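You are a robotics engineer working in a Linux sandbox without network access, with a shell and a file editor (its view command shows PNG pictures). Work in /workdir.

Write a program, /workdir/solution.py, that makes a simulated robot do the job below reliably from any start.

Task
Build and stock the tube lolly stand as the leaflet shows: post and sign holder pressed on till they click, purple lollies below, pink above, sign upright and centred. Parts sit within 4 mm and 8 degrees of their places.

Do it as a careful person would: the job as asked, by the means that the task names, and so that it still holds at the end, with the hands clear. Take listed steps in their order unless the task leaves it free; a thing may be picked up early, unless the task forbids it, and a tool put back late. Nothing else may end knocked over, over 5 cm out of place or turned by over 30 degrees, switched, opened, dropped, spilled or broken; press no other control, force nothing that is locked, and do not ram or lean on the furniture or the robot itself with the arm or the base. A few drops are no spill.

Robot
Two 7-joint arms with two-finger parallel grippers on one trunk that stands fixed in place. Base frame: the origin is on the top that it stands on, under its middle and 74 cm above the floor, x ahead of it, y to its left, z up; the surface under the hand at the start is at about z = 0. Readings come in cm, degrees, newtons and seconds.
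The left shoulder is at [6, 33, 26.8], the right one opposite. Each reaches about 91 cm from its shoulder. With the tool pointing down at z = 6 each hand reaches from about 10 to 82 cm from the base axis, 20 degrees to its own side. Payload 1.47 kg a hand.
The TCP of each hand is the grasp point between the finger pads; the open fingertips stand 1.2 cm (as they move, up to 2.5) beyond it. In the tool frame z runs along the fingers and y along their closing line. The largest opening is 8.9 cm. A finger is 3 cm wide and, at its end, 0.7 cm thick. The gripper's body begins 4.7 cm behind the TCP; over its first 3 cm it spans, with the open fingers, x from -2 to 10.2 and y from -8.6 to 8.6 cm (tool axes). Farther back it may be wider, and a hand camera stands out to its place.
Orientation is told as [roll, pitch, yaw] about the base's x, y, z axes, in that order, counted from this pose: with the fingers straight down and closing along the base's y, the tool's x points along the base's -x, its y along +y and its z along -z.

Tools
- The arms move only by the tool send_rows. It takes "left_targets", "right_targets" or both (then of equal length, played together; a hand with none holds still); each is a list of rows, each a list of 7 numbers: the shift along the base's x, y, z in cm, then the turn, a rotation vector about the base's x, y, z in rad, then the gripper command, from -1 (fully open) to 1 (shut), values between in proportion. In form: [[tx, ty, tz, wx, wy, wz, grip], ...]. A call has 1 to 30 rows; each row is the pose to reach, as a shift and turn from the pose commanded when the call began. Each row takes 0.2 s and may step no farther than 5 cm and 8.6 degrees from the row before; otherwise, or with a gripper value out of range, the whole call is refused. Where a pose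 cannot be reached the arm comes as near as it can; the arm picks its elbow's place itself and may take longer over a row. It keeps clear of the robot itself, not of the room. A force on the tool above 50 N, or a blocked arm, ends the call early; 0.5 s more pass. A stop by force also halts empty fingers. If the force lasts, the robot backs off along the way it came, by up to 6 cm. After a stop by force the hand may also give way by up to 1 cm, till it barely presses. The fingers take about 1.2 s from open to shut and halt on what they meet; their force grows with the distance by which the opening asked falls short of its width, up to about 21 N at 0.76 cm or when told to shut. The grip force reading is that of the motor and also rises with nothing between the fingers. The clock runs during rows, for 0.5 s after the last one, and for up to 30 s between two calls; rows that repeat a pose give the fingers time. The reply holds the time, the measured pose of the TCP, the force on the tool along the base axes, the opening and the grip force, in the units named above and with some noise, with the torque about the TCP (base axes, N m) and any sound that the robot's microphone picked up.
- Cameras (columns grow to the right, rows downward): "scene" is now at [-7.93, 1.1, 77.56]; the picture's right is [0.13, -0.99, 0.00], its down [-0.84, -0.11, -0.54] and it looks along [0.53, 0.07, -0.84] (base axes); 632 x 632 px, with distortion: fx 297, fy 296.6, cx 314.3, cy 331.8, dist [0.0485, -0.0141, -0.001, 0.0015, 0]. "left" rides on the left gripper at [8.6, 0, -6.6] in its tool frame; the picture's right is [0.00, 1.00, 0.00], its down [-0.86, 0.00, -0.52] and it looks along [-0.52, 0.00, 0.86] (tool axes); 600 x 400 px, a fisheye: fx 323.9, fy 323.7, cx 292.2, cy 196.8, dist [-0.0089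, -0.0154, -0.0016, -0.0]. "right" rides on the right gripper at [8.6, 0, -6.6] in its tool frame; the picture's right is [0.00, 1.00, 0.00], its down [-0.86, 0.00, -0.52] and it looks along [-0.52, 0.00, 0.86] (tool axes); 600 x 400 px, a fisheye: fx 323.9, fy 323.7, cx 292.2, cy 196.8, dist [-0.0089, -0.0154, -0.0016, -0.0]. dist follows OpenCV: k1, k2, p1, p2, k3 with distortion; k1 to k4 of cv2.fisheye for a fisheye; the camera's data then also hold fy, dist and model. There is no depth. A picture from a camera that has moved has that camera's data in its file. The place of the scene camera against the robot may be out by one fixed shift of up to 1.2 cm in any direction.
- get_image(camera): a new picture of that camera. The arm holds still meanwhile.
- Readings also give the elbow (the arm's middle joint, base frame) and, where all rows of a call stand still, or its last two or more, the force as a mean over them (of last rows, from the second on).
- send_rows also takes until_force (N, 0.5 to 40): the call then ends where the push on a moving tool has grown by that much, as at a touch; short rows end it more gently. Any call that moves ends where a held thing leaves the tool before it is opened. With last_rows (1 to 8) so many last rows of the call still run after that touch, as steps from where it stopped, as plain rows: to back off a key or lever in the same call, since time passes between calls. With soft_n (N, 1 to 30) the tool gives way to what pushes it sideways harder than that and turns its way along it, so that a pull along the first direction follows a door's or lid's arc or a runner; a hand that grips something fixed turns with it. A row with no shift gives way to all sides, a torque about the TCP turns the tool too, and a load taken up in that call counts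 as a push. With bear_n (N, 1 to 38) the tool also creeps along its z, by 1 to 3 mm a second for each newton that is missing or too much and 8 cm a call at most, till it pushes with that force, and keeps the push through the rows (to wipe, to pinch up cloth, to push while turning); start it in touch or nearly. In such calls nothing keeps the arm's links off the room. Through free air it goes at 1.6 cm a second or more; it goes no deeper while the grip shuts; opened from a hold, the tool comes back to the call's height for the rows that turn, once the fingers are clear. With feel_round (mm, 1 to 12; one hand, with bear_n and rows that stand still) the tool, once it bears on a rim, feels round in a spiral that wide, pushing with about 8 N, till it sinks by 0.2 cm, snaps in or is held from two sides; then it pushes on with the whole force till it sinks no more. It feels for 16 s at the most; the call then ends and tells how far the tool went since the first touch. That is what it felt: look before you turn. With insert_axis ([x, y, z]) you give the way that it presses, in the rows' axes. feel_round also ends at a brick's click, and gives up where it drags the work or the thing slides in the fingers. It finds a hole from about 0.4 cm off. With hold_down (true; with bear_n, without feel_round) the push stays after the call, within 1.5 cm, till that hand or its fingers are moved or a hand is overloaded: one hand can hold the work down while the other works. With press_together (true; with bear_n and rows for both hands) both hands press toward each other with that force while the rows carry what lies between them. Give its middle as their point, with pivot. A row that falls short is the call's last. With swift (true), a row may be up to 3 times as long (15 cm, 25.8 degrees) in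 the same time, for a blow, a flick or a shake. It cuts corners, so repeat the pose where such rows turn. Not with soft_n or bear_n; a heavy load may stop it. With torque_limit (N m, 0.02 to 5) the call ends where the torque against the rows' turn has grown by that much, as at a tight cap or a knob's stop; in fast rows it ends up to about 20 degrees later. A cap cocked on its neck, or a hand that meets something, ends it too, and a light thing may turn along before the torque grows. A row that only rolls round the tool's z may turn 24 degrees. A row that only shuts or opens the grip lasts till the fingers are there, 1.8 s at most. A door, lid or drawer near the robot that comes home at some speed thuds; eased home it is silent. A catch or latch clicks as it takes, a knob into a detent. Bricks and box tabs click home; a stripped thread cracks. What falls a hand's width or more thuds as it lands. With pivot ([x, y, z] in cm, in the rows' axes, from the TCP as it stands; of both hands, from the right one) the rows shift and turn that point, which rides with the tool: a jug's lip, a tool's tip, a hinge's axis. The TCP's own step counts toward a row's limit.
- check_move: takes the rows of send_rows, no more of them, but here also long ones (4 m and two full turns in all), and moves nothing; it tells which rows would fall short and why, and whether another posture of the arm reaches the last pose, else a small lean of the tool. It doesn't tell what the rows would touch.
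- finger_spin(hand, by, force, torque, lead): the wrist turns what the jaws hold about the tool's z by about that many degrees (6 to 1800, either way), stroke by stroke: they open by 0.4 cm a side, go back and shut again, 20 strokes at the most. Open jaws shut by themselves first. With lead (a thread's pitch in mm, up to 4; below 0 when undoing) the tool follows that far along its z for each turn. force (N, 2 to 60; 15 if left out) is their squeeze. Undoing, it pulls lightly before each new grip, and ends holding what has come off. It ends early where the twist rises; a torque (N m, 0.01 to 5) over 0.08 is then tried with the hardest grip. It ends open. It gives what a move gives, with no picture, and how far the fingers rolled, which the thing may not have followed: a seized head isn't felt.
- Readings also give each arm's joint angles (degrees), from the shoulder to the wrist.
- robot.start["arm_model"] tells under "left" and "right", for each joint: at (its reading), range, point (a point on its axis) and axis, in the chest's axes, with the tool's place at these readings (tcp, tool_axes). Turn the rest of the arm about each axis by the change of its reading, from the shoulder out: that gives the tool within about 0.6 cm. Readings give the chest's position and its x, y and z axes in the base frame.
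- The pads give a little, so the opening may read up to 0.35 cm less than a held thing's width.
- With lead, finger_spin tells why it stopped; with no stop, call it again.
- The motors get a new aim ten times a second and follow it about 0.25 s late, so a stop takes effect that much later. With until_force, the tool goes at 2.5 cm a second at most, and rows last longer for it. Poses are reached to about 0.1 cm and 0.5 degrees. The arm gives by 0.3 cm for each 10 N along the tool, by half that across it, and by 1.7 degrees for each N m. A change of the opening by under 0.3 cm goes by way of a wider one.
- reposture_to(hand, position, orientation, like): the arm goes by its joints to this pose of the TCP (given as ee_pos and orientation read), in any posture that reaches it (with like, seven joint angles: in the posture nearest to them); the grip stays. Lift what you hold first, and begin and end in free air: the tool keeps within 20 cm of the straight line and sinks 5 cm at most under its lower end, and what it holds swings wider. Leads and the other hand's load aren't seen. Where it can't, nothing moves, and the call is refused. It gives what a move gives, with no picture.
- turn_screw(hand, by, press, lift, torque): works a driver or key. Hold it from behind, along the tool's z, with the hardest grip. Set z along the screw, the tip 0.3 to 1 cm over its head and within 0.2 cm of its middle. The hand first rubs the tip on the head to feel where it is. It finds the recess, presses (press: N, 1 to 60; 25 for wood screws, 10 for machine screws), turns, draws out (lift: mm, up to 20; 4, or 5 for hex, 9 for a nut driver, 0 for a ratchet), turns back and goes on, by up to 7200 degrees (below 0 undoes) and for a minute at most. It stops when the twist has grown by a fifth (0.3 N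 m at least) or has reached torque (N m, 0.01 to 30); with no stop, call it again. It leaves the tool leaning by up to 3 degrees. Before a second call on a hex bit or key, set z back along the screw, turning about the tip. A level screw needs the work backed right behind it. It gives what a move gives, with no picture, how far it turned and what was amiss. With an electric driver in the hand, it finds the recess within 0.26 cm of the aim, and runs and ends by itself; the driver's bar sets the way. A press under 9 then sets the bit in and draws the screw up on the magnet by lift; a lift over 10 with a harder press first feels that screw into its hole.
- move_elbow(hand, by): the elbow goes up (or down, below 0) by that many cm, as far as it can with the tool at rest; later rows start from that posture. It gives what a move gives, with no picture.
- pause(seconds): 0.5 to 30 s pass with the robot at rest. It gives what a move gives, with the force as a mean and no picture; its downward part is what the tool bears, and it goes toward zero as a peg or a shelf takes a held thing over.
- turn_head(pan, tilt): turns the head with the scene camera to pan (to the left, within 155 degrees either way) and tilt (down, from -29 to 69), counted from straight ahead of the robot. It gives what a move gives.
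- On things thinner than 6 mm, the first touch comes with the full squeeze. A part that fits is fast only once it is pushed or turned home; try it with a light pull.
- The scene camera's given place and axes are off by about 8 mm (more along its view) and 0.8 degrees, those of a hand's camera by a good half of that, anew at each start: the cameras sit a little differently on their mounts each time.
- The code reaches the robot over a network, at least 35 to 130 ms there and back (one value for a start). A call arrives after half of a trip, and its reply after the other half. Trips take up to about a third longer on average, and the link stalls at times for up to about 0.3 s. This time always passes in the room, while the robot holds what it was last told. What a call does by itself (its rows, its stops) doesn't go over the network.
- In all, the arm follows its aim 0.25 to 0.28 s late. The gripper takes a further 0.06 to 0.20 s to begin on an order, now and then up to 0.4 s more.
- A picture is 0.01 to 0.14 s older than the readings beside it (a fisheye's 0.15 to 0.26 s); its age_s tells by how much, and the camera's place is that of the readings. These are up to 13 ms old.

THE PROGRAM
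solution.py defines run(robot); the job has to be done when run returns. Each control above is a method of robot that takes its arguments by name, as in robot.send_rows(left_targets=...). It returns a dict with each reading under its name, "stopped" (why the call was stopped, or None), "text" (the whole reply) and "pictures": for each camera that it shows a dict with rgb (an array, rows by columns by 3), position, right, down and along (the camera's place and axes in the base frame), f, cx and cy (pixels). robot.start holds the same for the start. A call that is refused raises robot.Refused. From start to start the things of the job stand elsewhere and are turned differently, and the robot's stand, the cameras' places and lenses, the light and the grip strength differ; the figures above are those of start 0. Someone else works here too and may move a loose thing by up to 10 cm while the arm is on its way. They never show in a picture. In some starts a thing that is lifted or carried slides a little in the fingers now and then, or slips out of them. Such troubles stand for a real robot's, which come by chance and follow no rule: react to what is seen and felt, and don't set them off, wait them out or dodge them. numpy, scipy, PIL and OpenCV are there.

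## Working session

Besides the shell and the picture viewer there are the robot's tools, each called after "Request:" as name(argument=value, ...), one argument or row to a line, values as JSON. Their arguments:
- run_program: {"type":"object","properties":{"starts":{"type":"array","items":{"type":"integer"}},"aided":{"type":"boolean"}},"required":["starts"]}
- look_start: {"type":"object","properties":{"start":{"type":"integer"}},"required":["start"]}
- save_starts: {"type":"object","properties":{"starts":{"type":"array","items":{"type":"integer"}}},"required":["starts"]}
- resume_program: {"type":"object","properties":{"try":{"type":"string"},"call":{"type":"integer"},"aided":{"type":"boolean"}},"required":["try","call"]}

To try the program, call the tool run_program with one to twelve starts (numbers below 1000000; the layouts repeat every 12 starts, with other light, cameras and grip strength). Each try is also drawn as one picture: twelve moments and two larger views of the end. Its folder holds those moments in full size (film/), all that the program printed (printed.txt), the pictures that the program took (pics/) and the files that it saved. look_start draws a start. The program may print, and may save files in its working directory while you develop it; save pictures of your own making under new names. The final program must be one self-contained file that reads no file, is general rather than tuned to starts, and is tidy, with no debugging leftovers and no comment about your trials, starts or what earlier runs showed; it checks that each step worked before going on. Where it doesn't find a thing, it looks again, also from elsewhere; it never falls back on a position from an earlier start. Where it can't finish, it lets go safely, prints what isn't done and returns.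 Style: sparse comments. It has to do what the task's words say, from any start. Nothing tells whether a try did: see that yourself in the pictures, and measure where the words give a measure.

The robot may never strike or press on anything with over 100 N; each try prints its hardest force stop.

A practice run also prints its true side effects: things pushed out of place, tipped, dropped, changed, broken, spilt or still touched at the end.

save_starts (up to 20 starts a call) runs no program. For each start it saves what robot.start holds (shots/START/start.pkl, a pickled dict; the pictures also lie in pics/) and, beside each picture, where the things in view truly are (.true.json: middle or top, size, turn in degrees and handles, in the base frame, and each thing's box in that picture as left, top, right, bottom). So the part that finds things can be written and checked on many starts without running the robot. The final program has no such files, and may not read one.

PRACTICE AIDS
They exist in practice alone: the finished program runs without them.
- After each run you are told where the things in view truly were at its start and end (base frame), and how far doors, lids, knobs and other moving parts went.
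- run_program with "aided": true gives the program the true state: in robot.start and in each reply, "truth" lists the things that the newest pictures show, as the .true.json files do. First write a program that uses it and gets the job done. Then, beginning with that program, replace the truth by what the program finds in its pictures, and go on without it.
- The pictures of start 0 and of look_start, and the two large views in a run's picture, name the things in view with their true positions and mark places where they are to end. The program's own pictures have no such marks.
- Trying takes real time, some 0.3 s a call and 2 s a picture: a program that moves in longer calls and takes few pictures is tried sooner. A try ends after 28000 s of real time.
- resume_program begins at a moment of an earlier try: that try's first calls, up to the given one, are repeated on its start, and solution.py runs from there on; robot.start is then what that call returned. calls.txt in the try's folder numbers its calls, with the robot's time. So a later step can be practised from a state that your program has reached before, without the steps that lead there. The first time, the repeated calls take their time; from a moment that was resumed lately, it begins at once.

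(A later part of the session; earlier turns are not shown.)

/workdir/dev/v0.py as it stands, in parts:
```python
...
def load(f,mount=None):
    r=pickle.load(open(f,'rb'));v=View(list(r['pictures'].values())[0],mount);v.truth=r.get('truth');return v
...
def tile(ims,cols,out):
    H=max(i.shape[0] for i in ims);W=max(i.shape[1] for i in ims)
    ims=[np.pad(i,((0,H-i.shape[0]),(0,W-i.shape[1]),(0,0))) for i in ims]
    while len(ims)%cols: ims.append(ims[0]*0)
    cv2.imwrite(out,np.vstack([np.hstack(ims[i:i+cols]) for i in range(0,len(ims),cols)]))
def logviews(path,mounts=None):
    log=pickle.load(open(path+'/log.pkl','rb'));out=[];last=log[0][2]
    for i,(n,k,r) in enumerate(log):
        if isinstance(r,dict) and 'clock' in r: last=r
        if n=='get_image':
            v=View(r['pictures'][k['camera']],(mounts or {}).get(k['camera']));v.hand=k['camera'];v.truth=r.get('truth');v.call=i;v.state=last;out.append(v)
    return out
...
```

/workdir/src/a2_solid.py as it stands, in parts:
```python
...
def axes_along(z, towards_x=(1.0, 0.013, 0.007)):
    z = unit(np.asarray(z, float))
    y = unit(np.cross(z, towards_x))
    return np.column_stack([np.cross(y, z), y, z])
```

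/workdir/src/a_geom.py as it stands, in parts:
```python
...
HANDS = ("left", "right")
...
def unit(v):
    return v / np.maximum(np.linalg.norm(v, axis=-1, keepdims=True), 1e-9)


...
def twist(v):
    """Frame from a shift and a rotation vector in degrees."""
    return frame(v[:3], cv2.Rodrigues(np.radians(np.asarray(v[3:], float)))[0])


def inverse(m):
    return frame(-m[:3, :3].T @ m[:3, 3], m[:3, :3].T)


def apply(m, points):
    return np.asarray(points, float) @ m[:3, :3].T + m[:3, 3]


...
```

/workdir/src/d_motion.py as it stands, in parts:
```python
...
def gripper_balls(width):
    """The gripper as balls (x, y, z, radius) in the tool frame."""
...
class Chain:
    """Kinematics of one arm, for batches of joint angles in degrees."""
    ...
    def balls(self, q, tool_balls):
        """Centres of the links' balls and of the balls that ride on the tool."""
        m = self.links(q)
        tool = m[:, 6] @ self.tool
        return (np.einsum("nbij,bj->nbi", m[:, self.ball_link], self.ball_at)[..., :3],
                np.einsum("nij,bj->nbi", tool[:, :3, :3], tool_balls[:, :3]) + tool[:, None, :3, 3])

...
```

View /workdir/pics/a.png

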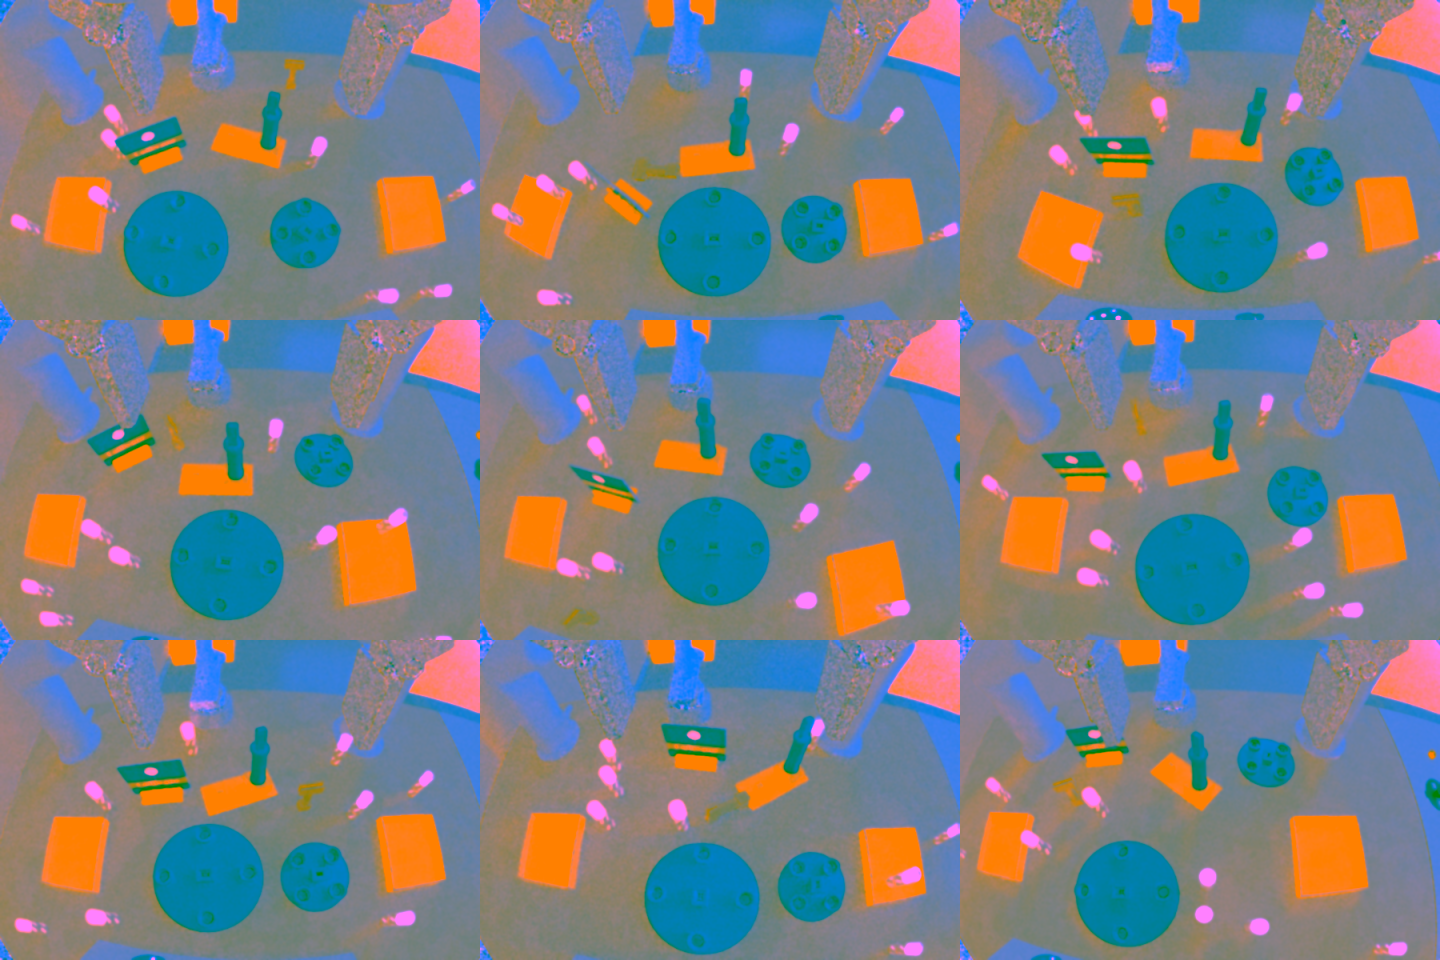

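View /workdir/pics/b.png

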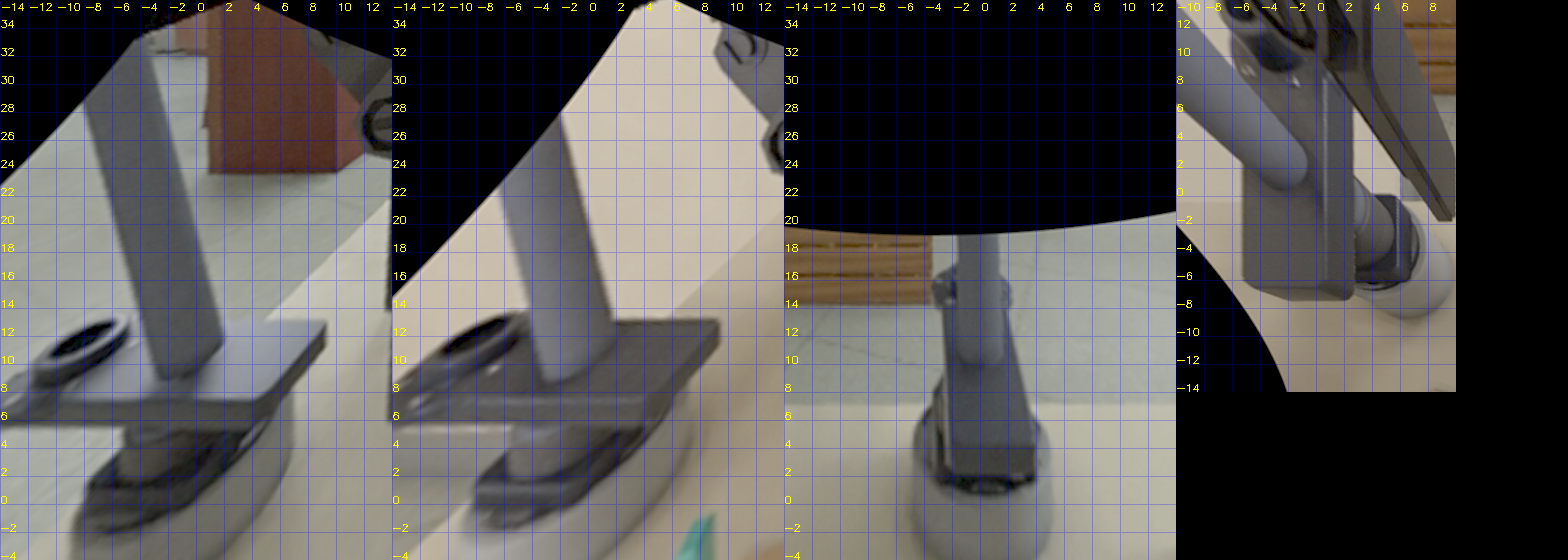

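```bash
cd /workdir
cat > /tmp/t.py <<'E'
exec(open('/workdir/dev/v0.py').read()+open('/workdir/src/d_motion.py').read())
class SV(View):
    def project(self,pts,pose=None):
        p=apply(inverse(self.pose),pts);K=np.array([[self.f[0],0,self.c[0]],[0,self.f[1],self.c[1]],[0,0,1]])
        return cv2.projectPoints(p.reshape(-1,3),np.zeros(3),np.zeros(3),K,self.k)[0].reshape(p.shape[:-1]+(2,))
Chain.LINKS=np.array([(1,0,0,-7,5),(1,0,0,0,5.5),(2,0,7,0,5.3),(2,0,8,6,4.5),(2,0,6.5,12,4.7),(2,0,1.5,14,5),(2,0,0,19,4.8),(3,2,0,24,5),(3,5.2,0,29.3,5.3),(4,5.2,-7,29.3,5),(4,2,-8,35,4.2),(4,-1,-6.5,40,4.5),(4,-2.5,-1.5,42,4.6),(4,-2.5,0,47,4.4),(5,-2.5,0,52,4.4),(5,-2.5,3,57,4.4),(5,-2.5,5.5,63.5,4.4),(6,-2.5,-1,63.5,4.6),(6,-10.1,0,62,4.6),(6,-10.1,0,67,4.3)])
ims=[]
def draw(v,st,start,flip=False):
    im=np.ascontiguousarray((255*(v.rgb[...,::-1]/255.)**.7).astype(np.uint8))
    for h in HANDS:
        c=Chain(start,h);a,b=c.balls(np.array([st[h+'_joint angles']]),gripper_balls(8.9))
        for p,r in zip(a[0],c.LINKS[:,4]):
            d=p-v.pose[:3,3]
            if unit(d)@v.pose[:3,2]<.4: continue
            A=axes_along(d);t=np.linspace(0,6.283,30);ring=p+r*(np.cos(t)[:,None]*A[:,0]+np.sin(t)[:,None]*A[:,1])
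            cv2.polylines(im,[v.project(ring).astype(np.int32)],True,(0,0,255),1)
    return im[::-1,::-1] if flip else im
exec(open('/workdir/src/a2_solid.py').read())
for s in (1,6):
    d=pickle.load(open(f'/workdir/shots/{s}/start.pkl','rb'));ims.append(draw(SV(d['pictures']['scene']),d,d)[60:520])
d=pickle.load(open(f'/workdir/shots/0/start.pkl','rb'))
m=np.load('dev/mount0.npy')
ims.append(draw(load('runs/005_start0/grip1.pkl',twist(m[:6])),{'left_joint angles':[16.7,-40.1,-.2,139.6,50.6,71.3,93.3],'right_joint angles':[44.2,-17.5,1.8,123,.3,74.6,136]},d,True))
v=logviews('runs/006_start7')[5];ims.append(draw(v,v.state,d,True))
tile(ims,2,'pics/a.png')
E
python3 /tmp/t.py
```

```text
(no output)
```

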